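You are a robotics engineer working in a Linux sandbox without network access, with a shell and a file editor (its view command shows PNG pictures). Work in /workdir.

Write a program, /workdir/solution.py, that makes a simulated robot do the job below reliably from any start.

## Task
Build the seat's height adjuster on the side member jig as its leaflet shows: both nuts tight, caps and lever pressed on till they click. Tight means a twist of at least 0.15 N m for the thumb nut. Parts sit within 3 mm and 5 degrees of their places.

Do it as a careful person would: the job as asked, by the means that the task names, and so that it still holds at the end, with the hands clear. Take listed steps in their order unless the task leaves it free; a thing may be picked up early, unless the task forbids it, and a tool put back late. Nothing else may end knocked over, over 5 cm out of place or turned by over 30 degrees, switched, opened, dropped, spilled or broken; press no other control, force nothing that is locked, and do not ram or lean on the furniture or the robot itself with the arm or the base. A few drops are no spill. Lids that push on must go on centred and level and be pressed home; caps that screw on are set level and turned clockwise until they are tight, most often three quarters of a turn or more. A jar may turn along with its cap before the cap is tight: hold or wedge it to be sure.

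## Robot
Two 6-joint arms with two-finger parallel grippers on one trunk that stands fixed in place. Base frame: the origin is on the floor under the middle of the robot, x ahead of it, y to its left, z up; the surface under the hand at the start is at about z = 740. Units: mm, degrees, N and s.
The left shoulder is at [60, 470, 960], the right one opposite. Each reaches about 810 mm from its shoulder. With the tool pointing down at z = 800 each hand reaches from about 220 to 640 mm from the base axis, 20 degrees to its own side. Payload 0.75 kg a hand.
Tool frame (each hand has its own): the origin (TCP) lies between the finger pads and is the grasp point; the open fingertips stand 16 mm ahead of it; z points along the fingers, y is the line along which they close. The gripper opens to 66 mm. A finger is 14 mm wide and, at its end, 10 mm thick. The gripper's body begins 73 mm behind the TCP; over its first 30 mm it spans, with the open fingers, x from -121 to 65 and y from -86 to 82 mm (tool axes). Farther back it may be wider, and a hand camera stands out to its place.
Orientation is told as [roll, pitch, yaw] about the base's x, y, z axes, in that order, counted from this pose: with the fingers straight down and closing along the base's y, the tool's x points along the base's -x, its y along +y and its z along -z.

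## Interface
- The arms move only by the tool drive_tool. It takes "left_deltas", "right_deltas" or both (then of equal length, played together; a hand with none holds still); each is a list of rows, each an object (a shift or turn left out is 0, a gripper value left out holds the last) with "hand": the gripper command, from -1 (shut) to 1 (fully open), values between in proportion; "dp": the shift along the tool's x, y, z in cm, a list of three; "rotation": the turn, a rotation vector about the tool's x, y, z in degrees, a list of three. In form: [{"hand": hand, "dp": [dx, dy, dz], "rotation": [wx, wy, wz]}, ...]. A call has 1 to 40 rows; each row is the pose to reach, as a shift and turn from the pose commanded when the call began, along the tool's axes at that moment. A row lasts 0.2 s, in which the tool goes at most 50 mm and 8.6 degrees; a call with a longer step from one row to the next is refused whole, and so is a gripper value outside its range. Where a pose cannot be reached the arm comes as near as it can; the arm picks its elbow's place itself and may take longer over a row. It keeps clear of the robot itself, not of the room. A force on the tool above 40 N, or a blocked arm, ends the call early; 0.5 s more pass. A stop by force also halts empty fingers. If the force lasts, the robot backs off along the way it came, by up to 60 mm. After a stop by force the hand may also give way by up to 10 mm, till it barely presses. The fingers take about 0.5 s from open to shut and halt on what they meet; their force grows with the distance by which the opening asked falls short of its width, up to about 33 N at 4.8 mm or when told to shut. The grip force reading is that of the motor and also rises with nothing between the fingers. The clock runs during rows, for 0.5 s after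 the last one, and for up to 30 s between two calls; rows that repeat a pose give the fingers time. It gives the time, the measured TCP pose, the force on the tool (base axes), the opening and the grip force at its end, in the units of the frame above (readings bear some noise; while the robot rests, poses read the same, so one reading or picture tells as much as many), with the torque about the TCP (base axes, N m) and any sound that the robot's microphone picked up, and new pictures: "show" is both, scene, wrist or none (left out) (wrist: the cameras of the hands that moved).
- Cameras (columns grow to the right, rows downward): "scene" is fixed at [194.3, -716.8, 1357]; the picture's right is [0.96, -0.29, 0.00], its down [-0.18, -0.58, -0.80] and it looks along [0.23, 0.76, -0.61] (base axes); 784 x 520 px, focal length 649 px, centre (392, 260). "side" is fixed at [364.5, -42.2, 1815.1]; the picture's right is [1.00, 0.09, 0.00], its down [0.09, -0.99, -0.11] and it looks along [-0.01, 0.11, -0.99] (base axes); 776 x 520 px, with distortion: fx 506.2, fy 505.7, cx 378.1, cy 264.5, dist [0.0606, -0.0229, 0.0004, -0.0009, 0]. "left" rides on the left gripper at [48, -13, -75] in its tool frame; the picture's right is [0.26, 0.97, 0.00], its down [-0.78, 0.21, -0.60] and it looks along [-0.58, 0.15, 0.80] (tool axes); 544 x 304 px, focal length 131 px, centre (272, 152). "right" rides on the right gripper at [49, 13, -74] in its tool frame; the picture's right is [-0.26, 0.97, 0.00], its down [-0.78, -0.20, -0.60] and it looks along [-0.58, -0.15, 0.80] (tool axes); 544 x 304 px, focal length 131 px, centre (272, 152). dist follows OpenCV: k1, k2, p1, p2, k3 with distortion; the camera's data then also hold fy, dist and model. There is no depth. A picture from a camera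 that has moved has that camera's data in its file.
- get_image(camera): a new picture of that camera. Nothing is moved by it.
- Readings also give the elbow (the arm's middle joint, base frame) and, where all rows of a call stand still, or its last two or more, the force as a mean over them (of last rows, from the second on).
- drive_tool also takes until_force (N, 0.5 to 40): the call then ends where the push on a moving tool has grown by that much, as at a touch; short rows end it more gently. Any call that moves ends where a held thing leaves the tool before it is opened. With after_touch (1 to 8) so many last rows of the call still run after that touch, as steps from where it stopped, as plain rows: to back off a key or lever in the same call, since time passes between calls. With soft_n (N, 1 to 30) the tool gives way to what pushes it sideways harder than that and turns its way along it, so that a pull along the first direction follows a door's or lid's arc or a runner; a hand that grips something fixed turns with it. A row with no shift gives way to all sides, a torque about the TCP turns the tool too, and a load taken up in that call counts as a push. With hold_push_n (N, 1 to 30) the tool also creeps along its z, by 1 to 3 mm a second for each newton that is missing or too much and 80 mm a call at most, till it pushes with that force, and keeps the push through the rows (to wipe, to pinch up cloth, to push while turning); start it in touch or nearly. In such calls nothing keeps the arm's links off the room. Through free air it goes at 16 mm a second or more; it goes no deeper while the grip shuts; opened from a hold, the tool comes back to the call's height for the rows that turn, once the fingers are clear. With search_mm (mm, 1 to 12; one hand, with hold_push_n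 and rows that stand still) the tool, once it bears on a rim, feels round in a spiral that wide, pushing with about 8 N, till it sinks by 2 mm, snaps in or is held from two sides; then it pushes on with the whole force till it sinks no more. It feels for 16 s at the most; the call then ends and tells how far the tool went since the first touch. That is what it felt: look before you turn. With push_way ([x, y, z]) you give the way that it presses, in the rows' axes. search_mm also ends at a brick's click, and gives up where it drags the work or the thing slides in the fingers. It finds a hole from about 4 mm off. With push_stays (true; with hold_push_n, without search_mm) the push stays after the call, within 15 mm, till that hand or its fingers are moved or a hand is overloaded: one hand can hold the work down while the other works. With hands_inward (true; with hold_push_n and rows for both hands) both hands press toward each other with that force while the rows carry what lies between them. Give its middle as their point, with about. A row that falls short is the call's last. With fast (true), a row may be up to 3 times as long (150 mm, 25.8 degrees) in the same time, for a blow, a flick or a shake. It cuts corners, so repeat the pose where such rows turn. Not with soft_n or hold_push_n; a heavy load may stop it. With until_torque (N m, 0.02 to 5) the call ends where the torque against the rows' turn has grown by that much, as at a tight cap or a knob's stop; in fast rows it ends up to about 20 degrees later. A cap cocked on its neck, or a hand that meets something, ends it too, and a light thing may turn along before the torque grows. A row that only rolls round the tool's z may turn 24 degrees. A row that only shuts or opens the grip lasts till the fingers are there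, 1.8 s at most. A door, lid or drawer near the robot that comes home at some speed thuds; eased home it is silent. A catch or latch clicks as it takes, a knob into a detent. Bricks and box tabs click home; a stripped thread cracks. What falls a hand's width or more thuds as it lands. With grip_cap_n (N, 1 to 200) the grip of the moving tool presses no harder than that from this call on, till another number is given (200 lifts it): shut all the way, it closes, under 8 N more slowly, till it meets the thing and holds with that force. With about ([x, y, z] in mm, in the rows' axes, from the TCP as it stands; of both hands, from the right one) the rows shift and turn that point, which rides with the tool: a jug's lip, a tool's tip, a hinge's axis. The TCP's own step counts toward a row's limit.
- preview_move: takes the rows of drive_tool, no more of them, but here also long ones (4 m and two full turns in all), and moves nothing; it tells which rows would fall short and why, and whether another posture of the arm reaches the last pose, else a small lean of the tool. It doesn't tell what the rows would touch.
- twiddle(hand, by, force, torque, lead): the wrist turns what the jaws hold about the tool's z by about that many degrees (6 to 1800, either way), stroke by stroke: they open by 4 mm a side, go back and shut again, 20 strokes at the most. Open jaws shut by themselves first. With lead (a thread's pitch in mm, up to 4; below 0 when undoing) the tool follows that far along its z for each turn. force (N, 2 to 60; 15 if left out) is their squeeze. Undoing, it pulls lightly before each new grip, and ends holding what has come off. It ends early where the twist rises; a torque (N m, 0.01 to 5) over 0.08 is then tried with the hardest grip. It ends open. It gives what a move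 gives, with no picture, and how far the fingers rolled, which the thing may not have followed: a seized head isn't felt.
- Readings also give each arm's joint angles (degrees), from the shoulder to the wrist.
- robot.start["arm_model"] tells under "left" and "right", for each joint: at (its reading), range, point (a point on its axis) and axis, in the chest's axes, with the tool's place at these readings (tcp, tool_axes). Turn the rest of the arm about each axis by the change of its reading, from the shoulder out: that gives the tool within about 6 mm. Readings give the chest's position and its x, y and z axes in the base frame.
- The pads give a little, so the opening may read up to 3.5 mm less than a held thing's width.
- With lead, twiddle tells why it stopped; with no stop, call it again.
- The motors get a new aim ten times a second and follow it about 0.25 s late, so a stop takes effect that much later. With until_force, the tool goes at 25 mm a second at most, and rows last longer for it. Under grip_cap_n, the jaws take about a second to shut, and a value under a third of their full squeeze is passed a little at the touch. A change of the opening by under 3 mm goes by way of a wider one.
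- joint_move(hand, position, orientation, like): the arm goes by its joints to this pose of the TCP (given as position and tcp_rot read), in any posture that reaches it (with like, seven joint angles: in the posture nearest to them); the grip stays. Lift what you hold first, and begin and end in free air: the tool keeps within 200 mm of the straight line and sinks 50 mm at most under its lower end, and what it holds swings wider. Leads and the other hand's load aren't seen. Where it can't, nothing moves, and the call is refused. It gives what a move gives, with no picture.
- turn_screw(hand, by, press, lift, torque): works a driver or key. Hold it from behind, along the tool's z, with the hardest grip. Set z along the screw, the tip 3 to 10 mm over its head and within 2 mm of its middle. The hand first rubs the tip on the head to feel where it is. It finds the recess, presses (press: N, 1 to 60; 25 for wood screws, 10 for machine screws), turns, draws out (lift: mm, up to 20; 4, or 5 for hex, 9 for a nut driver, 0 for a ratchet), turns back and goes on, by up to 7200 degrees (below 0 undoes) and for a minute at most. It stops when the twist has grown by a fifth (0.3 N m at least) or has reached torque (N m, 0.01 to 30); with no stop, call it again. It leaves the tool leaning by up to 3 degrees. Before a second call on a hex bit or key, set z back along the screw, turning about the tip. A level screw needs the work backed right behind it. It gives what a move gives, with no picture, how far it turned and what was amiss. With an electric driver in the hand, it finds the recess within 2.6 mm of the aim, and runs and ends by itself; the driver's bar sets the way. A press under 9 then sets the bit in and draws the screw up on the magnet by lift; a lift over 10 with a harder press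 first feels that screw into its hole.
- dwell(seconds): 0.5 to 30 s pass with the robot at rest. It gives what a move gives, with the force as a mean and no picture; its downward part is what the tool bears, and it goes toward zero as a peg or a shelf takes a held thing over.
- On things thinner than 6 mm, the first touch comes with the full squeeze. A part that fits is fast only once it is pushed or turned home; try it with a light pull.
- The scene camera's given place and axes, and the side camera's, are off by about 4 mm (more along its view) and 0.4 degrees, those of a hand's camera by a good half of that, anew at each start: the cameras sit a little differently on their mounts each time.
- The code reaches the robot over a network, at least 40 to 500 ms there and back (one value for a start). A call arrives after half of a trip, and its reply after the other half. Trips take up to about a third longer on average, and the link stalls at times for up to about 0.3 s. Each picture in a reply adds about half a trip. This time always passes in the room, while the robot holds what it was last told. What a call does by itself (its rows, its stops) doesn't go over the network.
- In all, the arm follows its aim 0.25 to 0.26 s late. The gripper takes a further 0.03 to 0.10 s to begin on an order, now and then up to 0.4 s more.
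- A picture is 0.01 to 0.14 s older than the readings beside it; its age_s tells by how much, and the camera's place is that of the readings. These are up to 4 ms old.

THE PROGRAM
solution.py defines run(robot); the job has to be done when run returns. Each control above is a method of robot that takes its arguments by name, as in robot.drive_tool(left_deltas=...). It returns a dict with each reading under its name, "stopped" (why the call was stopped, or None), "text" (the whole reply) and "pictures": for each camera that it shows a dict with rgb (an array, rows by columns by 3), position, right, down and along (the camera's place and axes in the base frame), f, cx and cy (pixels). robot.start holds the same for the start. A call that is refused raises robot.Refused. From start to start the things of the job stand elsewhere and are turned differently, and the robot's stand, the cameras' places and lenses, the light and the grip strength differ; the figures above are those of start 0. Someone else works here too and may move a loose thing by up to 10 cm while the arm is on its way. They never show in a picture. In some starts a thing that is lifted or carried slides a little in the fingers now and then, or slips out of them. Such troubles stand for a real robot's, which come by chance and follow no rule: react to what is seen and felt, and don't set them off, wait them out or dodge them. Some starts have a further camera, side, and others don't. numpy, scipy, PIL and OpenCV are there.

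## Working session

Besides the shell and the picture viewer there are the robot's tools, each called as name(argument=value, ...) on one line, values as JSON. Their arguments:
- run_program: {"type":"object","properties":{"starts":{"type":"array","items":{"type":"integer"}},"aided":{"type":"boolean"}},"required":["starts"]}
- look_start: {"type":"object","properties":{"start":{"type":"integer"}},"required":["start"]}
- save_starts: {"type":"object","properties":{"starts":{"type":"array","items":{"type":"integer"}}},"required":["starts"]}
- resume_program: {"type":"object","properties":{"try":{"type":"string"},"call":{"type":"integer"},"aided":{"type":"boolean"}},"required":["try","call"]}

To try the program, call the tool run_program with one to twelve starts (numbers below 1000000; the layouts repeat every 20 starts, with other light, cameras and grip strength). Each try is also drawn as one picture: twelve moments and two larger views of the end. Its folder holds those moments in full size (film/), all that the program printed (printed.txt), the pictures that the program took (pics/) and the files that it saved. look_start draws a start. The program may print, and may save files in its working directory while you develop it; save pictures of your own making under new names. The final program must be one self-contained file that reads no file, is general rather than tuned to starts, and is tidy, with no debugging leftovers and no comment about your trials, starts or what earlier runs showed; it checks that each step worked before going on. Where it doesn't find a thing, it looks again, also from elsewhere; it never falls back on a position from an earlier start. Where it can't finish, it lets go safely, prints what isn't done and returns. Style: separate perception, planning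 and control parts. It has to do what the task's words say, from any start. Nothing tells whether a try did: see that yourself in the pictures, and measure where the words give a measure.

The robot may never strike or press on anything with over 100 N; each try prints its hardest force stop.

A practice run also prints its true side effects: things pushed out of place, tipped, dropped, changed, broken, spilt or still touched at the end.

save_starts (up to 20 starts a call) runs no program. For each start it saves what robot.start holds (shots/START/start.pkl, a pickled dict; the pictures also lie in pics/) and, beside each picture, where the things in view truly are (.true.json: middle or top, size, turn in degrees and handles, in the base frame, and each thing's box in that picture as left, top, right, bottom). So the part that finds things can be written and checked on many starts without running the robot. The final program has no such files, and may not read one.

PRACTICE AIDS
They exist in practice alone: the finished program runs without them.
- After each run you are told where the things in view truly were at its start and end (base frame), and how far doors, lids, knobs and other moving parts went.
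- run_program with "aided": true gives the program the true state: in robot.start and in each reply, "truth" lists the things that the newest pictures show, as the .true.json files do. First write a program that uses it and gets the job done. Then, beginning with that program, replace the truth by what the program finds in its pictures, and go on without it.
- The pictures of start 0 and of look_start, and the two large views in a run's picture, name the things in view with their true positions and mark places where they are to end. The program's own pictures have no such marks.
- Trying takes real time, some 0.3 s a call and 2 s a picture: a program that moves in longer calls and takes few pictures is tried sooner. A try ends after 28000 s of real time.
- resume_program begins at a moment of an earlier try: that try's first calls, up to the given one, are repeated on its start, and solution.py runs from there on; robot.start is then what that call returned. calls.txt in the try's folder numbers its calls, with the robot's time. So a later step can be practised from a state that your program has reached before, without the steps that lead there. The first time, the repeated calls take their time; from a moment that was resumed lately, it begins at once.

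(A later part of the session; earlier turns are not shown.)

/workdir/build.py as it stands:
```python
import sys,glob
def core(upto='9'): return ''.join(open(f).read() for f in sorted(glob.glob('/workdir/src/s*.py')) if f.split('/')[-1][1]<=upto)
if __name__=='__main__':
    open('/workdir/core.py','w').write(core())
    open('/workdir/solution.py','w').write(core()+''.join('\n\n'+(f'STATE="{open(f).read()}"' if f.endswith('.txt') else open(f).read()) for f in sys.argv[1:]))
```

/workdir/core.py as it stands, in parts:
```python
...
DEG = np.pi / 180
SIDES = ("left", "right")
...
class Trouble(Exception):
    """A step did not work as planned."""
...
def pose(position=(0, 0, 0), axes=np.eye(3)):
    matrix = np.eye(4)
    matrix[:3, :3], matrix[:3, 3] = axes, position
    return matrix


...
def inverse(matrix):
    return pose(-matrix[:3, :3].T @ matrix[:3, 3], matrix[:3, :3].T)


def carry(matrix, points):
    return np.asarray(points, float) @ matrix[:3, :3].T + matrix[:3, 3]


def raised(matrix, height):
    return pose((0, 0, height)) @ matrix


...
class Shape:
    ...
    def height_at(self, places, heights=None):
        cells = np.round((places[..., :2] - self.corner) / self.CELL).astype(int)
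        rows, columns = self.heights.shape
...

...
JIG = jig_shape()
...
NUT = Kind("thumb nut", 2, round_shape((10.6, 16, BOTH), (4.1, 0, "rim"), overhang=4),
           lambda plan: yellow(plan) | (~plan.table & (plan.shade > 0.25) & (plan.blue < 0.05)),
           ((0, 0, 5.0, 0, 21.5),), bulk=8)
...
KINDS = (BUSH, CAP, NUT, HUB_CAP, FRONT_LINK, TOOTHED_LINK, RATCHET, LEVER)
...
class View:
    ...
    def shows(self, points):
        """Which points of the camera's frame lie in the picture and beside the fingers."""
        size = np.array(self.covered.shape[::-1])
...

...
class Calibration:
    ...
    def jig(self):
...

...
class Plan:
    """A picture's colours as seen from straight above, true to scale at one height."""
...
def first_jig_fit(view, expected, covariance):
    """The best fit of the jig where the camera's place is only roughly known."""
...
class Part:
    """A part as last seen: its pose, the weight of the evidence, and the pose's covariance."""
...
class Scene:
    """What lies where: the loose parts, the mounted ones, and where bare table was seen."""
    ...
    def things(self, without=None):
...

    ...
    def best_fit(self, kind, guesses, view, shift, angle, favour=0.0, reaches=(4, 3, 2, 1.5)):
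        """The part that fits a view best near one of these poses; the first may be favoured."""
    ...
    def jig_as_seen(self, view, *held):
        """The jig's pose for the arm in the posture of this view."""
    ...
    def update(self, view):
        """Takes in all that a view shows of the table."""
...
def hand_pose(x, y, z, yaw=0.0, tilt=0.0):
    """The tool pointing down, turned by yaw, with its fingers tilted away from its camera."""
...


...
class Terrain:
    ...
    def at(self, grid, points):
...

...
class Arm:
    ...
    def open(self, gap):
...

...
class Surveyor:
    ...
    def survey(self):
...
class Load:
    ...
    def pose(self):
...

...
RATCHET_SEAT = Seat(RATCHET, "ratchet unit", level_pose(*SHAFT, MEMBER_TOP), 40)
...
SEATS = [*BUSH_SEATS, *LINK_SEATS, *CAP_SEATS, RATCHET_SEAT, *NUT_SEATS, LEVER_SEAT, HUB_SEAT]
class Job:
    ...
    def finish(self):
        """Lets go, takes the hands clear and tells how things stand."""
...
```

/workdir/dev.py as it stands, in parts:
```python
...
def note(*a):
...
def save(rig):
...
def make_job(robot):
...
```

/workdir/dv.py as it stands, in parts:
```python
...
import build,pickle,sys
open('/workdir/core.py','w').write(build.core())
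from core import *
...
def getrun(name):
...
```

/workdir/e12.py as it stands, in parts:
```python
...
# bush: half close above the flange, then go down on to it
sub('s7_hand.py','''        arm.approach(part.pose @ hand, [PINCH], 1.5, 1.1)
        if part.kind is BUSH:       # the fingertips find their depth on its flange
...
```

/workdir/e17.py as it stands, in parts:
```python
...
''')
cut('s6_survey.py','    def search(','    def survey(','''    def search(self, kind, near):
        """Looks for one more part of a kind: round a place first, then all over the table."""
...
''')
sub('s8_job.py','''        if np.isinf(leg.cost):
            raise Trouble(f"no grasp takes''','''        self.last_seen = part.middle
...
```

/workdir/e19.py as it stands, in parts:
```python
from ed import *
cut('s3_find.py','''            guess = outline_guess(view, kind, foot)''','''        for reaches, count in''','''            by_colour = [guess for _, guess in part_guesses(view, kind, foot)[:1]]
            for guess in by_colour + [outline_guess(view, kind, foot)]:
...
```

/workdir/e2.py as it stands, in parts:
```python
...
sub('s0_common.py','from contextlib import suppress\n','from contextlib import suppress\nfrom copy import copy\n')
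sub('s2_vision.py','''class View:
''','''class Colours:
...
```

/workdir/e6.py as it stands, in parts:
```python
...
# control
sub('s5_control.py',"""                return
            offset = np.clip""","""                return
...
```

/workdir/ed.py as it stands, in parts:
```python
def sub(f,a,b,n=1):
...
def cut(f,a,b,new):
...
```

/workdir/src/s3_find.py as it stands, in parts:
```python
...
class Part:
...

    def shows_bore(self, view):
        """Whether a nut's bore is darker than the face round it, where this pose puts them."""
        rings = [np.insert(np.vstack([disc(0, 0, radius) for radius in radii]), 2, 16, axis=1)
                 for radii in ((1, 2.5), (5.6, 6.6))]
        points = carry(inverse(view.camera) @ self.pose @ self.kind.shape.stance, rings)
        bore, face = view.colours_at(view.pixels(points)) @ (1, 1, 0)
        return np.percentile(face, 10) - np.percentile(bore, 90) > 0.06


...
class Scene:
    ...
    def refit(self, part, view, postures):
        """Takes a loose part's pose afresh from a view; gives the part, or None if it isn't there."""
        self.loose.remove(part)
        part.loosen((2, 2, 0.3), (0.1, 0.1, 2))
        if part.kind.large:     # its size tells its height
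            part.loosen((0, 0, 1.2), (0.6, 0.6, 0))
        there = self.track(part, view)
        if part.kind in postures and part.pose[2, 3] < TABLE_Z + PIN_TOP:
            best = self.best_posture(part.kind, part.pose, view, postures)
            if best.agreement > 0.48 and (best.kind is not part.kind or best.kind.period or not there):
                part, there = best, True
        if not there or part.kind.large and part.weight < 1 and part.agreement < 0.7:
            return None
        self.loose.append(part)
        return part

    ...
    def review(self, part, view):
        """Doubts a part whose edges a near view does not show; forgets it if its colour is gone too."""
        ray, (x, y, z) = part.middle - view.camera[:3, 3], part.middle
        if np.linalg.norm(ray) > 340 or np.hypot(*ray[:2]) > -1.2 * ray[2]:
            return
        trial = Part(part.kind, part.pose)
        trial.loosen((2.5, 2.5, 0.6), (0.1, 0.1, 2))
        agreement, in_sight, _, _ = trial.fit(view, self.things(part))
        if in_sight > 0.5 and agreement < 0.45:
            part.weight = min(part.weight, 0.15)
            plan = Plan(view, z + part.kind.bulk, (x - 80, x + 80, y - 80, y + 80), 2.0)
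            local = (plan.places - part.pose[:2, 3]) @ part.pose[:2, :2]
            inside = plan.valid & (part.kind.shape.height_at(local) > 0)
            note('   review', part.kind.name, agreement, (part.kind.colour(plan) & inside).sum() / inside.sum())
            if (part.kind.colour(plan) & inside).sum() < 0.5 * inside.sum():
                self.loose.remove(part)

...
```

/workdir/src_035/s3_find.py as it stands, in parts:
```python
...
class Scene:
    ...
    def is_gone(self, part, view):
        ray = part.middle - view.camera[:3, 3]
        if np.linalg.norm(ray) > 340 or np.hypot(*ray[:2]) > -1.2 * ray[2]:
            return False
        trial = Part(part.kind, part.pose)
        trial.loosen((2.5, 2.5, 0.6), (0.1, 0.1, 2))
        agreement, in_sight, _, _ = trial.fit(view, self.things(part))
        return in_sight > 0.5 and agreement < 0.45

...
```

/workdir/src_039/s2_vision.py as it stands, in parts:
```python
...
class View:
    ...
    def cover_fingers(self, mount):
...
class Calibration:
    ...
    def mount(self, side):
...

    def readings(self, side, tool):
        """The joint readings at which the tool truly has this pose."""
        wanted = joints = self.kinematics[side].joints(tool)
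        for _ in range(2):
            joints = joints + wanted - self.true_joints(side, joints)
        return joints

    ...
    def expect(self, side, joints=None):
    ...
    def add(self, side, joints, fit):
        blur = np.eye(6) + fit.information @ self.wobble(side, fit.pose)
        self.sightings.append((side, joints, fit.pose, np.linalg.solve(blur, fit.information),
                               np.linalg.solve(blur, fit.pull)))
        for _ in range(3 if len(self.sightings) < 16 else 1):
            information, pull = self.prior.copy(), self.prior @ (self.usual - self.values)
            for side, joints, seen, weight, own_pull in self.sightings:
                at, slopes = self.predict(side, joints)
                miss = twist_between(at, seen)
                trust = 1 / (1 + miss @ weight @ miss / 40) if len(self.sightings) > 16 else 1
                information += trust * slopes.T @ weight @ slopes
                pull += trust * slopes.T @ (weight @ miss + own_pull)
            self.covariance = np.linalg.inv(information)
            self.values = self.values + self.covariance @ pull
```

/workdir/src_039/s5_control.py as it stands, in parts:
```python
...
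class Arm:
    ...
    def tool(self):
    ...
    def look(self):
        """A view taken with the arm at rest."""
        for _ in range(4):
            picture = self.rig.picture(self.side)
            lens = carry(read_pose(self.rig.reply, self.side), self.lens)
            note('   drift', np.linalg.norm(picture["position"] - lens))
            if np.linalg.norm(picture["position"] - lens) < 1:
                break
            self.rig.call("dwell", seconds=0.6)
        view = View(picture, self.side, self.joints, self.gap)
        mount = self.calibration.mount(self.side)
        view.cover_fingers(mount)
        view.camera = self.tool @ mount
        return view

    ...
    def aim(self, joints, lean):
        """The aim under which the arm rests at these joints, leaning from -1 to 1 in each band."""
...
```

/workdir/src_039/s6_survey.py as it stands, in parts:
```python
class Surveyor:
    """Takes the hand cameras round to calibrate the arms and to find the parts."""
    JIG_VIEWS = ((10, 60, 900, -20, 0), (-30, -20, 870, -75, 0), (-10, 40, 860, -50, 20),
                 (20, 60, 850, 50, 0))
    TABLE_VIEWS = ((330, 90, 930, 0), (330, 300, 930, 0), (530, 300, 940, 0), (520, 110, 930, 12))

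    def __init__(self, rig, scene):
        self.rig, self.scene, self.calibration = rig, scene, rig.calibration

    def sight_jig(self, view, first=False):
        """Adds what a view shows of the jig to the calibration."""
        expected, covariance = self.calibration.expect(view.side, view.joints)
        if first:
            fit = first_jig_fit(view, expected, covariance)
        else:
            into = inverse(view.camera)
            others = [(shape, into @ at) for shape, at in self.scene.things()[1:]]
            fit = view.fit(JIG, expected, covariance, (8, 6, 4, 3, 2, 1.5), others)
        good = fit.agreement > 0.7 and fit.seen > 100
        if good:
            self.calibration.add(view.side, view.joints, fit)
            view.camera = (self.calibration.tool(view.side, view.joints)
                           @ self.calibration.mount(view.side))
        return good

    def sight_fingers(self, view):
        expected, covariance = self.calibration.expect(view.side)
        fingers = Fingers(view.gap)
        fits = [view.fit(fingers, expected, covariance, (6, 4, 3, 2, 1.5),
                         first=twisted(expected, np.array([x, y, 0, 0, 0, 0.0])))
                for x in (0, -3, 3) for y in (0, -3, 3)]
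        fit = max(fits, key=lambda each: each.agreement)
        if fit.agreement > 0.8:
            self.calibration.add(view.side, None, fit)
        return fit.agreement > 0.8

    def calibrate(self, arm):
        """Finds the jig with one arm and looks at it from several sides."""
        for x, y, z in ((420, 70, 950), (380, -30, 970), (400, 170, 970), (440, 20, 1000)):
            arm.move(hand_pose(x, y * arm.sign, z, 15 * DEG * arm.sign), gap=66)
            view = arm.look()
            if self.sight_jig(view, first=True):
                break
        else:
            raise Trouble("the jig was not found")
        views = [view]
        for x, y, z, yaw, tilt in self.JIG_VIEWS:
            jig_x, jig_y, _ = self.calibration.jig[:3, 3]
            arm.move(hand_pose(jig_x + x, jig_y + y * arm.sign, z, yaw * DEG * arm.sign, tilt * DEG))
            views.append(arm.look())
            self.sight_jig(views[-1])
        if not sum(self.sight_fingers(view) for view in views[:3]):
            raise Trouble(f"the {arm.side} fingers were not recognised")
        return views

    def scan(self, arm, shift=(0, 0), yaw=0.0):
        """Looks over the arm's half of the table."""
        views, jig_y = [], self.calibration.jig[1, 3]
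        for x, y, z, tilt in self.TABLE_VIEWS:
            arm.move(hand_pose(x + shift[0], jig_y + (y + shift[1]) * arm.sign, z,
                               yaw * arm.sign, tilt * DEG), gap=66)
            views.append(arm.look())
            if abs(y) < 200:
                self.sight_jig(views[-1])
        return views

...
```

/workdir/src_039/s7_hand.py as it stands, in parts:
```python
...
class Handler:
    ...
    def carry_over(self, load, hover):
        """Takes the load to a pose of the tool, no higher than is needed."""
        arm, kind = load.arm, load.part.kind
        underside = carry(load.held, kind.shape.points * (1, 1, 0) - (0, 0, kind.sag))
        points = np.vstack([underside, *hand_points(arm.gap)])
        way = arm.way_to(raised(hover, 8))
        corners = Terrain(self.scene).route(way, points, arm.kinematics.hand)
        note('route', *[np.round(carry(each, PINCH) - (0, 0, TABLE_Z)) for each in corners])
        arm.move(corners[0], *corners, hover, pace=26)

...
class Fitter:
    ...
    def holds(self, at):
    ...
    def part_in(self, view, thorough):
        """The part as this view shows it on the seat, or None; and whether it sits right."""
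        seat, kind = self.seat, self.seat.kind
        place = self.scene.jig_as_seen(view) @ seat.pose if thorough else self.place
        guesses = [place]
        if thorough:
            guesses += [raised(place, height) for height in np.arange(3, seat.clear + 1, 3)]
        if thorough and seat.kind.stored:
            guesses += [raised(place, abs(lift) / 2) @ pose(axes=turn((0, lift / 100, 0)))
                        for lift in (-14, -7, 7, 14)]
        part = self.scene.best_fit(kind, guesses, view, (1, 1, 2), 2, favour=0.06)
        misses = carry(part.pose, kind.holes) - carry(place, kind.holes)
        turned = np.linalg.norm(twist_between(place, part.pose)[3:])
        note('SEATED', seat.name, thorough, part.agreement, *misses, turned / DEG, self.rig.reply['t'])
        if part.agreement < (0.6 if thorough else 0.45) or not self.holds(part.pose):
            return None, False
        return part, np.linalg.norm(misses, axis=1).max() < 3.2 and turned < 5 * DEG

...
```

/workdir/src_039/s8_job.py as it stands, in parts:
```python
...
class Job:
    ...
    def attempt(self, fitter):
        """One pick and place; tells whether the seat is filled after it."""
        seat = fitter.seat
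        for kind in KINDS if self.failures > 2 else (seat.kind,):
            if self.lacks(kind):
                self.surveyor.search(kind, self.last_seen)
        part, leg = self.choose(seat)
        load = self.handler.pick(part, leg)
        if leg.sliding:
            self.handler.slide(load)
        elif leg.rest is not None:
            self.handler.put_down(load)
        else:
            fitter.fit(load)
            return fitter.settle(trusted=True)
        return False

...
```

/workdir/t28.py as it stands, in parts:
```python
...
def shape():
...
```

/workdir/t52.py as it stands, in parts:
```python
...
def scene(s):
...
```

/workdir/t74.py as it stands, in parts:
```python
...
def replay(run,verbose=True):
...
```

```bash
cd /workdir && cat > e20.py <<'E'
from ed import *
cut('s6_survey.py','    def sight_jig(','    def sight_fingers(','''    def fit_jig(self, view, reaches):
        expected, covariance = self.calibration.expect(view.side, view.joints)
        into = inverse(self.calibration.aim(view))
        others = [(shape, into @ at) for shape, at in self.scene.things()[1:]]
        return view.fit(JIG, expected, covariance, reaches, others)

    def sight_jig(self, view, anywhere=False):
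        """Adds what a view shows of the jig to the calibration; it may be sought all over the view."""
        fit = self.fit_jig(view, (8, 6, 4, 3, 2, 1.5))
        if anywhere and fit.agreement < 0.8:
            other = first_jig_fit(view, *self.calibration.expect(view.side, view.joints))
            if other.seen > 300 and other.agreement > fit.agreement:
                fit = other
        note('   sight', fit.seen, fit.agreement)
        if fit.agreement > 0.7 and fit.seen > 100:
            self.calibration.add(view.side, view.joints, fit)
            self.calibration.aim(view)

''')
cut('s6_survey.py','    def calibrate(','    def scan(','''    def calibrate(self, arm):
        """Finds the jig with one arm and looks at it from several sides, until the views agree."""
        for x, y, z in self.LOOKOUTS:
            arm.move(hand_pose(x, y * arm.sign, z, 15 * DEG * arm.sign), gap=66)
            lookout = arm.look()
            rough = first_jig_fit(lookout, *self.calibration.expect(arm.side, lookout.joints))
            if rough.agreement < 0.6:
                continue
            views, (jig_x, jig_y, _) = [], (lookout.camera @ rough.pose)[:3, 3]
            for x, y, z, yaw, tilt in self.JIG_VIEWS:
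                arm.move(hand_pose(jig_x + x, jig_y + y * arm.sign, z, yaw * DEG * arm.sign, tilt * DEG))
                views.append(arm.look())
                self.sight_jig(views[-1], anywhere=True)
            views.insert(0, lookout)
            self.sight_jig(lookout)
            fingers_seen = sum(self.sight_fingers(view) for view in views[:3])
            agreeing = sum(self.fit_jig(view, (3, 2, 1.5)).agreement > 0.68 for view in views)
            note('calibrated', arm.side, rough.seen, rough.agreement, fingers_seen, agreeing)
            if fingers_seen and agreeing >= len(views) - 1:
                return views
            self.calibration.forget(arm.side)
        raise Trouble(f"the jig was not made out with the {arm.side} hand's camera")

''')
sub('s6_survey.py','''    JIG_VIEWS = (''','''    LOOKOUTS = ((420, 70, 950), (380, -30, 970), (400, 170, 970), (440, 20, 1000))
    JIG_VIEWS = (''')
sub('s6_survey.py','''            view.camera = (self.calibration.tool(view.side, view.joints)
                           @ self.calibration.mount(view.side))
            self.scene.update(view)''','''            self.calibration.aim(view)
            self.scene.update(view)''')
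sub('s2_vision.py','''    def readings(self, side, tool):''','''    def aim(self, view):
        """Gives a view its camera's pose, as far as it is known now."""
        view.camera = self.tool(view.side, view.joints) @ self.mount(view.side)
        return view.camera

    def readings(self, side, tool):''')
sub('s2_vision.py','''        for _ in range(3 if len(self.sightings) < 16 else 1):
''','''        self.solve()

    def forget(self, side):
        self.sightings = [sighting for sighting in self.sightings if sighting[0] != side]
        self.solve()

    def solve(self):
        for _ in range(3 if len(self.sightings) < 16 else 1):
''')
sub('s5_control.py','''        mount = self.calibration.mount(self.side)
        view.cover_fingers(mount)
        view.camera = self.tool @ mount
''','''        view.cover_fingers(self.calibration.mount(self.side))
        self.calibration.aim(view)
''')
for f in ('s2_vision.py','s5_control.py','s6_survey.py'):
    sub(f,'def aim(self, view)','def place_camera(self, view)') if f=='s2_vision.py' else sub(f,'calibration.aim(','calibration.place_camera(',0)
sub('s8_job.py','''        for kind in KINDS if self.failures > 2 else (seat.kind,):
''','''        for kind in (*KINDS, seat.kind) if self.failures > 2 else (seat.kind,):
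''')
sub('s7_hand.py','''        arm.move(corners[0], *corners, hover, pace=26)''','''        arm.move(corners[0], *corners, hover, pace=10 if kind.sag else 26)''')
E
python3 e20.py
cat > t77.py <<'E'
# replay the new calibration on logged views
from t74 import *
import glob
for f in sorted(sum([glob.glob(a) for a in sys.argv[1:]],[])):
    run=f.split('/')[1]
    d,C,S,Sv,V=replay(run)
    if len(V)<18: continue
    out=[];core.note=lambda *a:out.append(' '.join(f'{x:.2f}' if isinstance(x,float) else str(x).strip() for x in a).replace('sight ',''))
    for side in SIDES:
        vs=[v for v in V.values() if v.side==side];it=iter(vs)
        class A:
            sign=1 if side=='left' else -1
            def move(s,*a,**k): pass
            def look(s): v=next(it);C.place_camera(v);return v
        a=A();a.side=side
        try: Sv.calibrate(a)
        except Exception as e: out.append('FAIL '+repr(e))
    print(run[:3],run[9:],C.values[-4:-2],d['values'][-4:-2],' | '.join(out),flush=True)
E
(timeout 500 python3 t77.py 'runs/037*/log.pkl' runs/034_start415/log.pkl runs/034_start404/log.pkl > t75a.out &) ; timeout 500 python3 t77.py 'runs/039*/log.pkl' runs/038_start423/log.pkl runs/038_start429/log.pkl > t75b.out; sleep 20; cat t75a.out t75b.out
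```

```text
034 404 [ 416.64 -192.94] [ 418.36 -191.97] 545 0.92 | 703 0.93 | 544 0.96 | 232 0.98 | 221 0.93 | calibrated left 221 0.92 3 5 | 684 0.86 | 533 0.90 | 566 0.94 | 428 0.98 | 753 0.94 | calibrated right 753 0.93 3 5
034 415 [422.51  10.04] [420.42   9.16] 682 0.96 | 558 0.98 | 567 0.96 | 396 0.95 | 627 0.96 | calibrated left 628 0.96 3 5 | 649 0.79 | 553 0.86 | 549 0.90 | 411 0.84 | 621 0.74 | calibrated right 610 0.75 3 5Traceback (most recent call last):
  File "/workdir/t77.py", line 2, in <module>
    from t74 import *
  File "/workdir/t74.py", line 2, in <module>
    from t58 import *
  File "/workdir/t58.py", line 1, in <module>
    from dv import *
  File "/workdir/dv.py", line 6, in <module>
    np.set_printoptions(precision=2,suppress=True,linewidth=200)
    ^^
NameError: name 'np' is not defined
```

```bash
cd /workdir && sed -i "s|^open('/workdir/core.py','w').write(build.core())|if open('/workdir/core.py').read()!=build.core(): open('/workdir/core.py','w').write(build.core())|" dv.py && timeout 500 python3 t77.py 'runs/039*/log.pkl' runs/038_start423/log.pkl runs/038_start429/log.pkl > t75b.out; cat t75a.out t75b.out
```

```text
034 404 [ 416.64 -192.94] [ 418.36 -191.97] 545 0.92 | 703 0.93 | 544 0.96 | 232 0.98 | 221 0.93 | calibrated left 221 0.92 3 5 | 684 0.86 | 533 0.90 | 566 0.94 | 428 0.98 | 753 0.94 | calibrated right 753 0.93 3 5
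034 415 [422.51  10.04] [420.42   9.16] 682 0.96 | 558 0.98 | 567 0.96 | 396 0.95 | 627 0.96 | calibrated left 628 0.96 3 5 | 649 0.79 | 553 0.86 | 549 0.90 | 411 0.84 | 621 0.74 | calibrated right 610 0.75 3 5
037 412 [ 366.66 -143.79] [ 366.24 -144.06] 700 0.96 | 760 0.94 | 560 0.95 | 321 0.93 | 248 0.85 | calibrated left 247 0.89 3 5 | 669 0.82 | 531 0.90 | 555 0.91 | 421 0.90 | 745 0.90 | calibrated right 745 0.91 3 5
037 416 [414.85  10.77] [415.09  10.8 ] 672 0.88 | 558 0.95 | 548 0.95 | 379 0.90 | 599 0.94 | calibrated left 599 0.94 3 5 | 672 0.96 | 561 0.96 | 570 0.97 | 425 0.97 | 658 0.96 | calibrated right 658 0.95 3 5
037 418 [417.6    7.07] [416.67   6.97] 687 0.79 | 549 0.91 | 567 0.92 | 386 0.88 | 671 0.90 | calibrated left 671 0.89 3 5 | 669 0.95 | 553 0.97 | 572 0.97 | 428 0.97 | 595 0.93 | calibrated right 594 0.95 3 5
037 421 [419.92 115.94] [419.51 114.82] 677 0.92 | 556 0.98 | 580 0.95 | 391 0.91 | 762 0.94 | calibrated left 761 0.94 3 5 | 683 0.91 | 791 0.84 | 581 0.91 | 339 0.87 | 441 0.83 | calibrated right 442 0.87 3 5
037 423 [417.39 -39.11] [417.31 -39.25] 653 0.90 | 686 0.92 | 551 0.92 | 381 0.86 | 562 0.93 | calibrated left 562 0.92 3 5 | 661 0.80 | 535 0.90 | 561 0.90 | 422 0.91 | 670 0.90 | calibrated right 670 0.88 3 5
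037 424 [ 417.32 -193.12] [ 418.64 -192.39] 566 0.88 | 702 0.91 | 549 0.96 | 223 0.99 | 222 0.91 | calibrated left 223 0.92 3 5 | 676 0.82 | 518 0.90 | 557 0.92 | 425 0.92 | 754 0.87 | calibrated right 754 0.87 3 5
037 426 [371.96  60.65] [372.06  60.95] 704 0.90 | 564 0.98 | 578 0.95 | 393 0.96 | 606 0.97 | calibrated left 606 0.96 3 5 | 674 0.95 | 615 0.97 | 561 0.97 | 422 0.97 | 299 0.96 | calibrated right 299 0.98 3 5
037 427 [418.25 113.09] [418.42 112.1 ] 693 0.94 | 574 0.74 | 598 0.96 | 405 0.94 | 736 0.96 | calibrated left 737 0.95 3 5 | 671 0.91 | 791 0.87 | 551 0.90 | 322 0.80 | 310 0.84 | calibrated right 312 0.87 3 5
037 430 [372.9  -42.35] [371.68 -42.48] 715 0.90 | 565 0.95 | 575 0.94 | 390 0.92 | 483 0.92 | calibrated left 483 0.91 3 5 | 657 0.88 | 536 0.95 | 541 0.95 | 408 0.96 | 570 0.98 | calibrated right 570 0.97 3 5
037 434 [420.89  12.22] [420.87  11.55] 704 0.93 | 582 0.97 | 570 0.95 | 386 0.95 | 625 0.97 | calibrated left 625 0.97 3 5 | 656 0.80 | 549 0.90 | 540 0.93 | 407 0.87 | 619 0.80 | calibrated right 617 0.80 3 5
037 435 [421.25   9.27] [420.84   9.47] 679 0.84 | 572 0.94 | 567 0.92 | 393 0.90 | 623 0.93 | calibrated left 623 0.94 3 5 | 652 0.91 | 546 0.95 | 553 0.97 | 407 0.97 | 604 0.91 | calibrated right 605 0.92 3 5
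037 439 [370.09 -38.62] [370.24 -37.78] 635 0.97 | 589 0.76 | 530 0.95 | 386 0.94 | 346 0.90 | calibrated left 347 0.91 3 5 | 681 0.89 | 523 0.94 | 569 0.97 | 428 0.97 | 594 0.97 | calibrated right 593 0.96 3 5
038 423 [417.1  -39.15] [416.61 -38.7 ] 648 0.90 | 681 0.93 | 548 0.91 | 380 0.85 | 562 0.92 | calibrated left 562 0.92 3 5 | 654 0.81 | 531 0.89 | 554 0.91 | 418 0.90 | 674 0.87 | calibrated right 674 0.89 3 5
038 429 [ 370.34 -138.77] [ 370.94 -138.58] 697 0.94 | 773 0.94 | 555 0.96 | 335 0.91 | 232 0.91 | calibrated left 232 0.91 3 5 | 683 0.94 | 523 0.97 | 573 0.97 | 427 0.97 | 706 0.97 | calibrated right 705 0.98 3 5
039 500 [366.81  60.7 ] [366.15  61.02] 709 0.85 | 565 0.94 | 585 0.96 | 395 0.90 | 632 0.94 | calibrated left 632 0.95 3 5 | 661 0.93 | 620 0.98 | 559 0.97 | 416 0.98 | 269 0.94 | calibrated right 269 0.95 3 5
039 501 [420.35 115.51] [419.7  114.52] 679 0.88 | 559 0.96 | 569 0.94 | 386 0.88 | 755 0.93 | calibrated left 754 0.93 3 5 | 668 0.94 | 790 0.86 | 564 0.93 | 338 0.88 | 425 0.87 | calibrated right 425 0.90 3 5
039 502 [367.43  62.35] [367.41  62.47] 683 0.96 | 562 0.86 | 563 0.96 | 385 0.97 | 567 0.97 | calibrated left 567 0.97 3 5 | 664 0.85 | 612 0.94 | 563 0.95 | 424 0.94 | 308 0.92 | calibrated right 310 0.92 3 5
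039 503 [416.03 -40.13] [416.28 -40.19] 654 0.93 | 674 0.94 | 554 0.94 | 372 0.91 | 528 0.89 | calibrated left 528 0.95 3 5 | 660 0.95 | 532 0.97 | 553 0.97 | 419 0.97 | 666 0.97 | calibrated right 667 0.96 3 5
039 504 [ 416.29 -192.99] [ 428.73 -192.74] 569 0.96 | 710 0.94 | 547 0.96 | 233 0.99 | 218 0.93 | calibrated left 274 0.75 3 5 | 577 0.93 | 525 0.94 | 542 0.96 | 424 0.98 | 755 0.98 | calibrated right 754 0.97 3 5
039 505 [363.46  59.77] [362.75  59.74] 683 0.90 | 556 0.97 | 560 0.94 | 377 0.95 | 625 0.97 | calibrated left 625 0.97 3 5 | 662 0.89 | 620 0.97 | 561 0.96 | 423 0.96 | 266 0.93 | calibrated right 265 0.92 3 5
039 506 [371.75  60.7 ] [371.79  60.75] 692 0.91 | 562 0.97 | 564 0.96 | 388 0.95 | 588 0.94 | calibrated left 588 0.95 3 5 | 644 0.95 | 598 0.97 | 557 0.97 | 419 0.97 | 294 0.96 | calibrated right 299 0.96 3 5
039 507 [418.56 112.34] [418.29 111.89] 673 0.84 | 556 0.94 | 573 0.94 | 388 0.90 | 718 0.92 | calibrated left 718 0.92 3 5 | 668 0.97 | 789 0.88 | 566 0.96 | 343 0.96 | 322 0.92 | calibrated right 321 0.93 3 5
039 508 [378.04  54.05] [377.06  54.12] 696 0.90 | 556 0.97 | 573 0.93 | 389 0.94 | 643 0.95 | calibrated left 643 0.96 3 5 | 658 0.86 | 616 0.95 | 565 0.95 | 422 0.96 | 306 0.93 | calibrated right 306 0.92 3 5
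039 509 [ 368.95 -138.62] [ 369.89 -138.98] 696 0.91 | 770 0.92 | 554 0.94 | 338 0.90 | 232 0.84 | calibrated left 232 0.84 3 5 | 680 0.93 | 526 0.96 | 574 0.97 | 426 0.97 | 698 0.97 | calibrated right 697 0.97 3 5
039 510 [372.29 -42.01] [371.75 -41.99] 718 0.92 | 605 0.95 | 594 0.95 | 397 0.95 | 494 0.93 | calibrated left 494 0.93 3 5 | 681 0.85 | 539 0.94 | 557 0.95 | 421 0.95 | 590 0.95 | calibrated right 589 0.96 3 5
039 511 [415.89 112.43] [417.32 111.12] 673 0.95 | 563 0.97 | 572 0.95 | 391 0.92 | 738 0.95 | calibrated left 739 0.95 3 5 | 671 0.95 | 792 0.87 | 554 0.95 | 328 0.91 | 370 0.87 | calibrated right 372 0.88 3 5
```

```bash
cd /workdir && cat > e21.py <<'E'
from ed import *
cut('s6_survey.py','''            views.insert(0, lookout)''','''        raise Trouble(f"the jig was not made''','''            views.insert(0, lookout)
            fits = [(view.joints, self.fit_jig(view, (6, 4, 3, 2, 1.5))) for view in views]
            agreeing = [(joints, fit) for joints, fit in fits if fit.agreement > 0.68]
            note('calibrated', arm.side, rough.seen, rough.agreement, *[fit.agreement for _, fit in fits])
            self.calibration.forget(arm.side)
            for joints, fit in agreeing:
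                self.calibration.add(arm.side, joints, fit)
            if len(agreeing) >= len(views) - 1 and sum(map(self.sight_fingers, views[:3])):
                return views
            self.calibration.forget(arm.side)
''')
E
python3 e21.py; timeout 500 python3 t77.py runs/037_start427/log.pkl runs/037_start439/log.pkl runs/039_start50[24]/log.pkl runs/034_start415/log.pkl; sh nt.sh 039_start500 | grep -A14 "ratchet unit.*cost" | cut -c1-200 | head -30;  sh nt.sh 039_start501 | sed -n 1,30p | grep -v review | cut -c1-200
```

```text
034 415 [422.56  10.09] [420.42   9.16] 682 0.96 | 558 0.98 | 567 0.96 | 396 0.95 | calibrated left 628 0.96 0.96 0.96 0.97 0.97 0.94 | 649 0.79 | 553 0.86 | 549 0.89 | 411 0.85 | calibrated right 610 0.75 0.74 0.79 0.86 0.89 0.84
037 427 [418.19 113.21] [418.42 112.1 ] 693 0.94 | 574 0.74 | 598 0.96 | 405 0.94 | calibrated left 737 0.95 0.96 0.94 0.96 0.96 0.93 | 671 0.91 | 791 0.87 | 551 0.89 | 322 0.80 | calibrated right 312 0.86 0.83 0.92 0.87 0.89 0.80
037 439 [369.47 -37.98] [370.24 -37.78] 635 0.97 | 589 0.76 | 530 0.95 | 386 0.94 | calibrated left 347 0.91 0.90 0.96 0.93 0.95 0.94 | 681 0.89 | 523 0.94 | 569 0.96 | 428 0.97 | calibrated right 593 0.96 0.97 0.89 0.94 0.97 0.96
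039 502 [367.48  62.32] [367.41  62.47] 683 0.96 | 562 0.86 | 563 0.96 | 385 0.97 | calibrated left 567 0.97 0.97 0.96 0.97 0.96 0.96 | 663 0.85 | 612 0.94 | 563 0.94 | 424 0.94 | calibrated right 309 0.92 0.92 0.85 0.94 0.95 0.94
039 504 [ 416.17 -192.98] [ 428.73 -192.74] 569 0.96 | 710 0.94 | 547 0.96 | 233 0.99 | calibrated left 274 0.75 0.93 0.96 0.94 0.97 0.99 | 577 0.93 | 525 0.94 | 542 0.96 | 424 0.98 | calibrated right 754 0.97 0.98 0.92 0.94 0.97 0.99
313 ratchet unit right cost 3.99 tilt 18.0 False [522.18 -83.85 739.75] w 53.0 False 
322 route [522. -84. 50.] [470. -32. 87.] [428. 12. 104.] [397. 44. 104.]
323 TROUBLE the right arm was stopped: the held thing left the tool 621.5
328 SEATED ratchet unit True 0.28 [-0.59 0.07 35.62] [-0.67 1.66 38.09] 2.34 629.0
330 SEATED ratchet unit True 0.25 [ 0.37 -1.37 36.97] [ 0.28 1.12 38.46] 3.1 632.1
340 located ratchet unit 5 0.95 [508.58 -55.45 738. ] [0.74 0.74]
340 ratchet unit right cost 4.03 tilt 18.0 False [508.58 -55.45 738. ] w 53.0 False 
351 route [510. -55. 59.] [501. -47. 67.] [469. -19. 91.] [433. 14. 107.] [399. 44. 107.]
353 miss [-1.58 -2.9 43.18 -0.36 0.07 0.26] held [ 9.51 0.25 34.77]
361 entry [ 0.57 -0.28 44.96]
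362 in [ 0.22 -1.01 33.45] [0.7 1.3 0.4]
363 down [-0.36 -0.94 0.02] [1.9 3.2 6.2] False
366 SEATED ratchet unit False 0.95 [-0.08 -1.47 -0.04] [-0.08 -1.07 -0.32] 0.65 730.0
366 nut on the far stud right cost 7.03 tilt 0.0 True [ 395.22 -145.71 739.92] w 21.5 False 
369 postures 1.24 0.33 0.65
371 postures 1.22 1.13
375 route [ 393. -147. 28.] [357. -95. 42.] [338. -67. 65.] [304. -18. 65.] [301. -15. 63.]
381 nut on the far stud left cost 1.12 tilt 3.0 False [300.27 -14.58 766. ] w 21.5 False 
384 postures 1.08 0.34 0.63
386 postures 1.17 0.87
390 route [301. -13. 50.] [330. 2. 51.] [357. 16. 72.] [376. 26. 83.] [432. 56. 86.]
48 bush on the rear pivot left cost 1.23 tilt 12.0 False [478.28 389.12 739.98] w 16.0 False 
58 bush at [-0.28 -0.27 4.36]
59 half shut [ 1.29 -0.62 4.38] 20.7
60 flange [ 0.68 -0.61 -0.43] 20.7 [-5.9 0.9 3.5]
62 route [481. 388. 28.] [472. 277. 43.] [469. 244. 63.] [467. 209. 63.] [464. 174. 45.] [460. 121. 83.] [458. 94. 82.] [454. 45. 64.] [452. 28. 67.]
63 TROUBLE the left arm was stopped: the held thing left the tool 135.7
68 SEATED bush on the rear pivot True 0.61 [1.14 1.85 3.6 ] 1.72 141.2
70 SEATED bush on the rear pivot True 0.42 [0.13 0.18 0.74] 0.78 143.4
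70 bush on the rear pivot left cost 2.84 tilt 15.0 False [452.01 31.88 769.46] w 16.0 False 
72 TROUBLE the pivot bush is not where it was 147.5
76 SEATED bush on the rear pivot True 0.59 [1.12 1.73 3.79] 1.74 154.3
78 SEATED bush on the rear pivot True 0.45 [-0.35 0.73 3.01] 0.8 156.6
88 bush on the rear pivot left cost 1.47 tilt 9.0 False [457.26 63.72 766.06] w 16.0 False 
94 bush at [-0.2 0.39 3.63]
95 half shut [-1.04 0.92 1.54] 24.7
96 flange [-2.03 1.53 -1.13] 21.5 [-3.8 6.4 3.7]
98 route [458. 63. 58.] [455. 50. 62.] [451. 30. 66.]
101 miss [-2.9 -1.74 27.46 0.16 -0.47 0. ] held [ 0.7 -0.11 20.41]
109 entry [-0.38 0.22 20.95]
110 in [ 0.21 0.31 15.13] [ 2.3 -3.2 4.1]
111 down [0.79 0.21 0.71] [ 0.4 -2.2 9.6] False
114 SEATED bush on the rear pivot False 0.83 [0.44 0.21 1.58] 0.42 217.4
114 bush on the front pivot left cost 0.37 tilt 0.0 False [413.59 344.85 740.03] w 16.0 False 
120 bush at [-0.26 0.32 3.65]
121 half shut [0.31 0.15 3.32] 20.8
122 flange [-1.08 0.78 -1.44] 20.8 [-1. 0.9 3.6]
124 route [413. 346. 26.] [431. 283. 41.] [440. 255. 61.] [447. 230. 65.]
127 miss [-2.24 0.54 24.12 -0.11 1.26 0. ] held [ 0.13 0.44 19.96]
```

```bash
cd /workdir && cat > t78.py <<'E'
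# present/absent on seats: agreement and colour share
from t58 import *
import core,glob,collections
core.note=lambda *a:None
def share(view,part):
    x,y,z=part.middle;k=part.kind
    plan=Plan(view,z+k.bulk,(x-80,x+80,y-80,y+80),2.0);local=(plan.places-part.pose[:2,3])@part.pose[:2,:2]
    inside=plan.valid&(k.shape.height_at(local)>0);return (k.colour(plan)&inside).sum()/max(1,inside.sum())
R=collections.defaultdict(list)
for f in sorted(glob.glob('runs/03[79]*/notes.txt')):
    run=f.split('/')[1]
    if run=='039_start504':continue
    N=open(f).read().split('\n');ck={int(l.split()[2]):int(l.split()[0]) for l in N if 'CHECKPOINT' in l};d,C,V=getrun(run)
    for n,seat in enumerate(SEATS):
        if n+1 not in ck or seat.kind.large: continue
        S=Scene(C);S.mounted=[Part(s.kind,C.jig@s.pose) for s in SEATS[:n]];at=C.jig@seat.pose
        cover=min([ck.get(m,1e9) for m in range(n+1,len(SEATS)) if np.linalg.norm(SEATS[m].pose[:2,3]-seat.pose[:2,3])<60 and SEATS[m].kind is not NUT]+[1e9])
        base=max([ck[m+1] for m in range(n) if np.linalg.norm(SEATS[m].pose[:2,3]-seat.pose[:2,3])<60 and SEATS[m].kind is not NUT]+[0])
        for present,lo,hi in((0,base,ck[n]),(1,ck[n+1],cover)):
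            vs=[i for i,v in V.items() if lo<=i<hi and np.linalg.norm(v.camera[:3,3]-at[:3,3])<200 and np.linalg.norm(v.camera[:2,3]-at[:2,3])<110 and v.shows(carry(inverse(v.camera)@at,seat.kind.shape.points)).mean()>.7][:2]
            for i in vs:
                v=V[i];place=S.jig_as_seen(v)@seat.pose
                p=S.best_fit(seat.kind,[place]+[raised(place,h) for h in np.arange(3,seat.clear+1,3)],v,(1,1,2),2,favour=.06)
                R[seat.kind.name,present].append((p.agreement,share(v,p)))
for k in sorted(R):
    a=np.array(R[k]);print(k,len(a),'agree',np.percentile(a[:,0],[0,5,25,50,75,95,100]),'colour',np.percentile(a[:,1],[0,5,25,50,75,95,100]))
E
timeout 560 python3 t78.py
```

```text
('pivot bush', 0) 89 agree [0.25 0.33 0.4  0.48 0.55 0.61 0.72] colour [0.   0.   0.   0.   0.   0.01 0.35]
('retaining cap', 0) 35 agree [0.12 0.14 0.21 0.25 0.31 0.39 0.46] colour [0. 0. 0. 0. 0. 0. 0.]
('retaining cap', 1) 99 agree [0.31 0.43 0.67 0.76 0.83 0.88 0.9 ] colour [0.01 0.45 0.98 1.   1.   1.   1.  ]
('thumb nut', 0) 29 agree [0.16 0.21 0.26 0.3  0.33 0.56 0.62] colour [0. 0. 0. 0. 0. 0. 0.]
('thumb nut', 1) 1 agree [0.85 0.85 0.85 0.85 0.85 0.85 0.85] colour [1. 1. 1. 1. 1. 1. 1.]
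```

```bash
cd /workdir && cat > t79.py <<'E'
from t58 import *
import core,glob,collections
core.note=lambda *a:None
def share(view,part):
    x,y,z=part.middle;k=part.kind
    plan=Plan(view,z+k.bulk,(x-80,x+80,y-80,y+80),2.0);local=(plan.places-part.pose[:2,3])@part.pose[:2,:2]
    inside=plan.valid&(k.shape.height_at(local)>0);return (k.colour(plan)&inside).sum()/max(1,inside.sum()),inside.sum()
R=collections.defaultdict(list)
for f in sorted(glob.glob('runs/03[4679]*/notes.txt')):
    run=f.split('/')[1]
    if run=='039_start504':continue
    N=open(f).read().split('\n')
    try:d,C,V=getrun(run)
    except Exception: continue
    for l in N:
        if 'SEATED' not in l: continue
        seat=[s for s in SEATS if ' '+s.name+' ' in l][0];i=max(j for j in V if j<int(l.split()[0]));th='True' in l;ag=float(l.split('True' if th else 'False')[1].split()[0])
        c,n=share(V[i],Part(seat.kind,C.jig@seat.pose));R[seat.kind.name,th].append((ag,c,n))
        if c<.35 and ag>.45 and not seat.kind.large: print(run,l[:90],round(c,2),n)
for k in sorted(R):
    a=np.array(R[k]);print(k,len(a),'agree',np.percentile(a[:,0],[0,5,25,50,95]),'colour',np.percentile(a[:,1],[0,5,25,50,95]),a[:,2].min())
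E
timeout 560 python3 t79.py
```

```text
036_start412 393 SEATED bush on the rear pivot True 0.48 [ 0.11 -0.4   8.46] 0.46 655.4 0.0 92
036_start412 560 SEATED bush on the rear pivot True 0.46 [-0.43 -0.61 10.47] 0.4 906.7 0.0 92
039_start501 68 SEATED bush on the rear pivot True 0.61 [1.14 1.85 3.6 ] 1.72 141.2 0.0 96
039_start501 76 SEATED bush on the rear pivot True 0.59 [1.12 1.73 3.79] 1.74 154.3 0.0 96
('front link', True) 82 agree [0.24 0.77 0.84 0.88 0.94] colour [0.24 0.81 0.89 0.93 0.98] 605.0
('height lever', False) 30 agree [0.57 0.61 0.74 0.79 0.86] colour [0.97 0.98 0.99 1.   1.  ] 666.0
('height lever', True) 22 agree [0.16 0.22 0.74 0.8  0.94] colour [0.66 0.98 1.   1.   1.  ] 403.0
('hub cap', False) 30 agree [0.57 0.61 0.77 0.84 0.92] colour [0.44 0.59 0.81 0.88 0.96] 133.0
('hub cap', True) 4 agree [0.7  0.7  0.71 0.74 0.81] colour [0.83 0.84 0.87 0.92 0.97] 133.0
('pivot bush', False) 87 agree [0.77 0.81 0.86 0.91 0.97] colour [0.7  0.76 0.78 0.81 0.9 ] 82.0
('pivot bush', True) 10 agree [0.15 0.19 0.29 0.45 0.6 ] colour [0. 0. 0. 0. 0.] 92.0
('ratchet unit', False) 30 agree [0.82 0.84 0.88 0.94 0.97] colour [0.99 0.99 1.   1.   1.  ] 741.0
('ratchet unit', True) 8 agree [0.24 0.24 0.25 0.29 0.39] colour [0.72 0.75 0.84 0.86 0.87] 721.0
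('retaining cap', False) 120 agree [0.53 0.6  0.68 0.74 0.85] colour [0.94 0.95 0.99 1.   1.  ] 109.0
('retaining cap', True) 2 agree [0.72 0.72 0.72 0.73 0.74] colour [1. 1. 1. 1. 1.] 109.0
('thumb nut', False) 62 agree [0.34 0.86 0.93 0.95 0.98] colour [0.78 0.91 0.96 0.97 1.  ] 78.0
('thumb nut', True) 6 agree [0.92 0.92 0.93 0.94 0.99] colour [0.78 0.78 0.79 0.8  1.  ] 79.0
('toothed link', True) 82 agree [0.29 0.74 0.86 0.92 0.96] colour [0.31 0.9  0.96 0.98 0.99] 910.0
```

```bash
cd /workdir && cat > e22.py <<'E'
from ed import *
sub('s3_find.py','''    def shows_bore(self, view):''','''    def coloured(self, view):
        """The share of its outline's inside that has its colour in a view."""
        x, y, z = self.middle
        plan = Plan(view, z + self.kind.bulk, (x - 80, x + 80, y - 80, y + 80), 2.0)
        local = (plan.places - self.pose[:2, 3]) @ self.pose[:2, :2]
        inside = plan.valid & (self.kind.shape.height_at(local) > 0)
        return (self.kind.colour(plan) & inside).sum() / max(1, inside.sum())

    def shows_bore(self, view):''')
sub('s3_find.py','''        ray, (x, y, z) = part.middle - view.camera[:3, 3], part.middle
''','''        ray = part.middle - view.camera[:3, 3]
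''')
cut('s3_find.py','''            plan = Plan(view, z + part.kind.bulk''','''                self.loose.remove(part)

    def update''','''            note('   review', part.kind.name, agreement, part.coloured(view))
            if part.coloured(view) < 0.5:
''')
sub('s7_hand.py','''        if part.agreement < (0.6 if thorough else 0.45) or not self.holds(part.pose):
''','''        if (part.agreement < (0.6 if thorough else 0.45) or part.coloured(view) < 0.3
                or not self.holds(part.pose)):
''')
E
python3 e22.py; grep -n "CHECKPOINT 8" runs/039_start507/notes.txt runs/039_start508/notes.txt
cat > x18.py <<'E'
def run(robot):
    job=make_job(robot)
    job.to_do=[RATCHET_SEAT]
    try:
        job.surveyor.survey();job.mount(job.to_do[0]);job.to_do.pop(0)
    except Trouble as t: note('GAVE UP',t)
    finally:
        save(job.rig)
    job.finish()
E
python3 build.py dev.py x18.py; python3 -c "import solution"; grep -H "ratchet.*force on the tool" runs/03[4-9]*/printed.txt | cut -d: -f1 | uniq -c
```

```text
runs/039_start507/notes.txt:244:262 CHECKPOINT 8 call 269
runs/039_start508/notes.txt:258:279 CHECKPOINT 8 call 308
      1 runs/034_start407/printed.txt
      1 runs/034_start411/printed.txt
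      2 runs/037_start427/printed.txt
      1 runs/038_start428/printed.txt
      1 runs/038_start431/printed.txt
      3 runs/039_start507/printed.txt
      1 runs/039_start508/printed.txt
```

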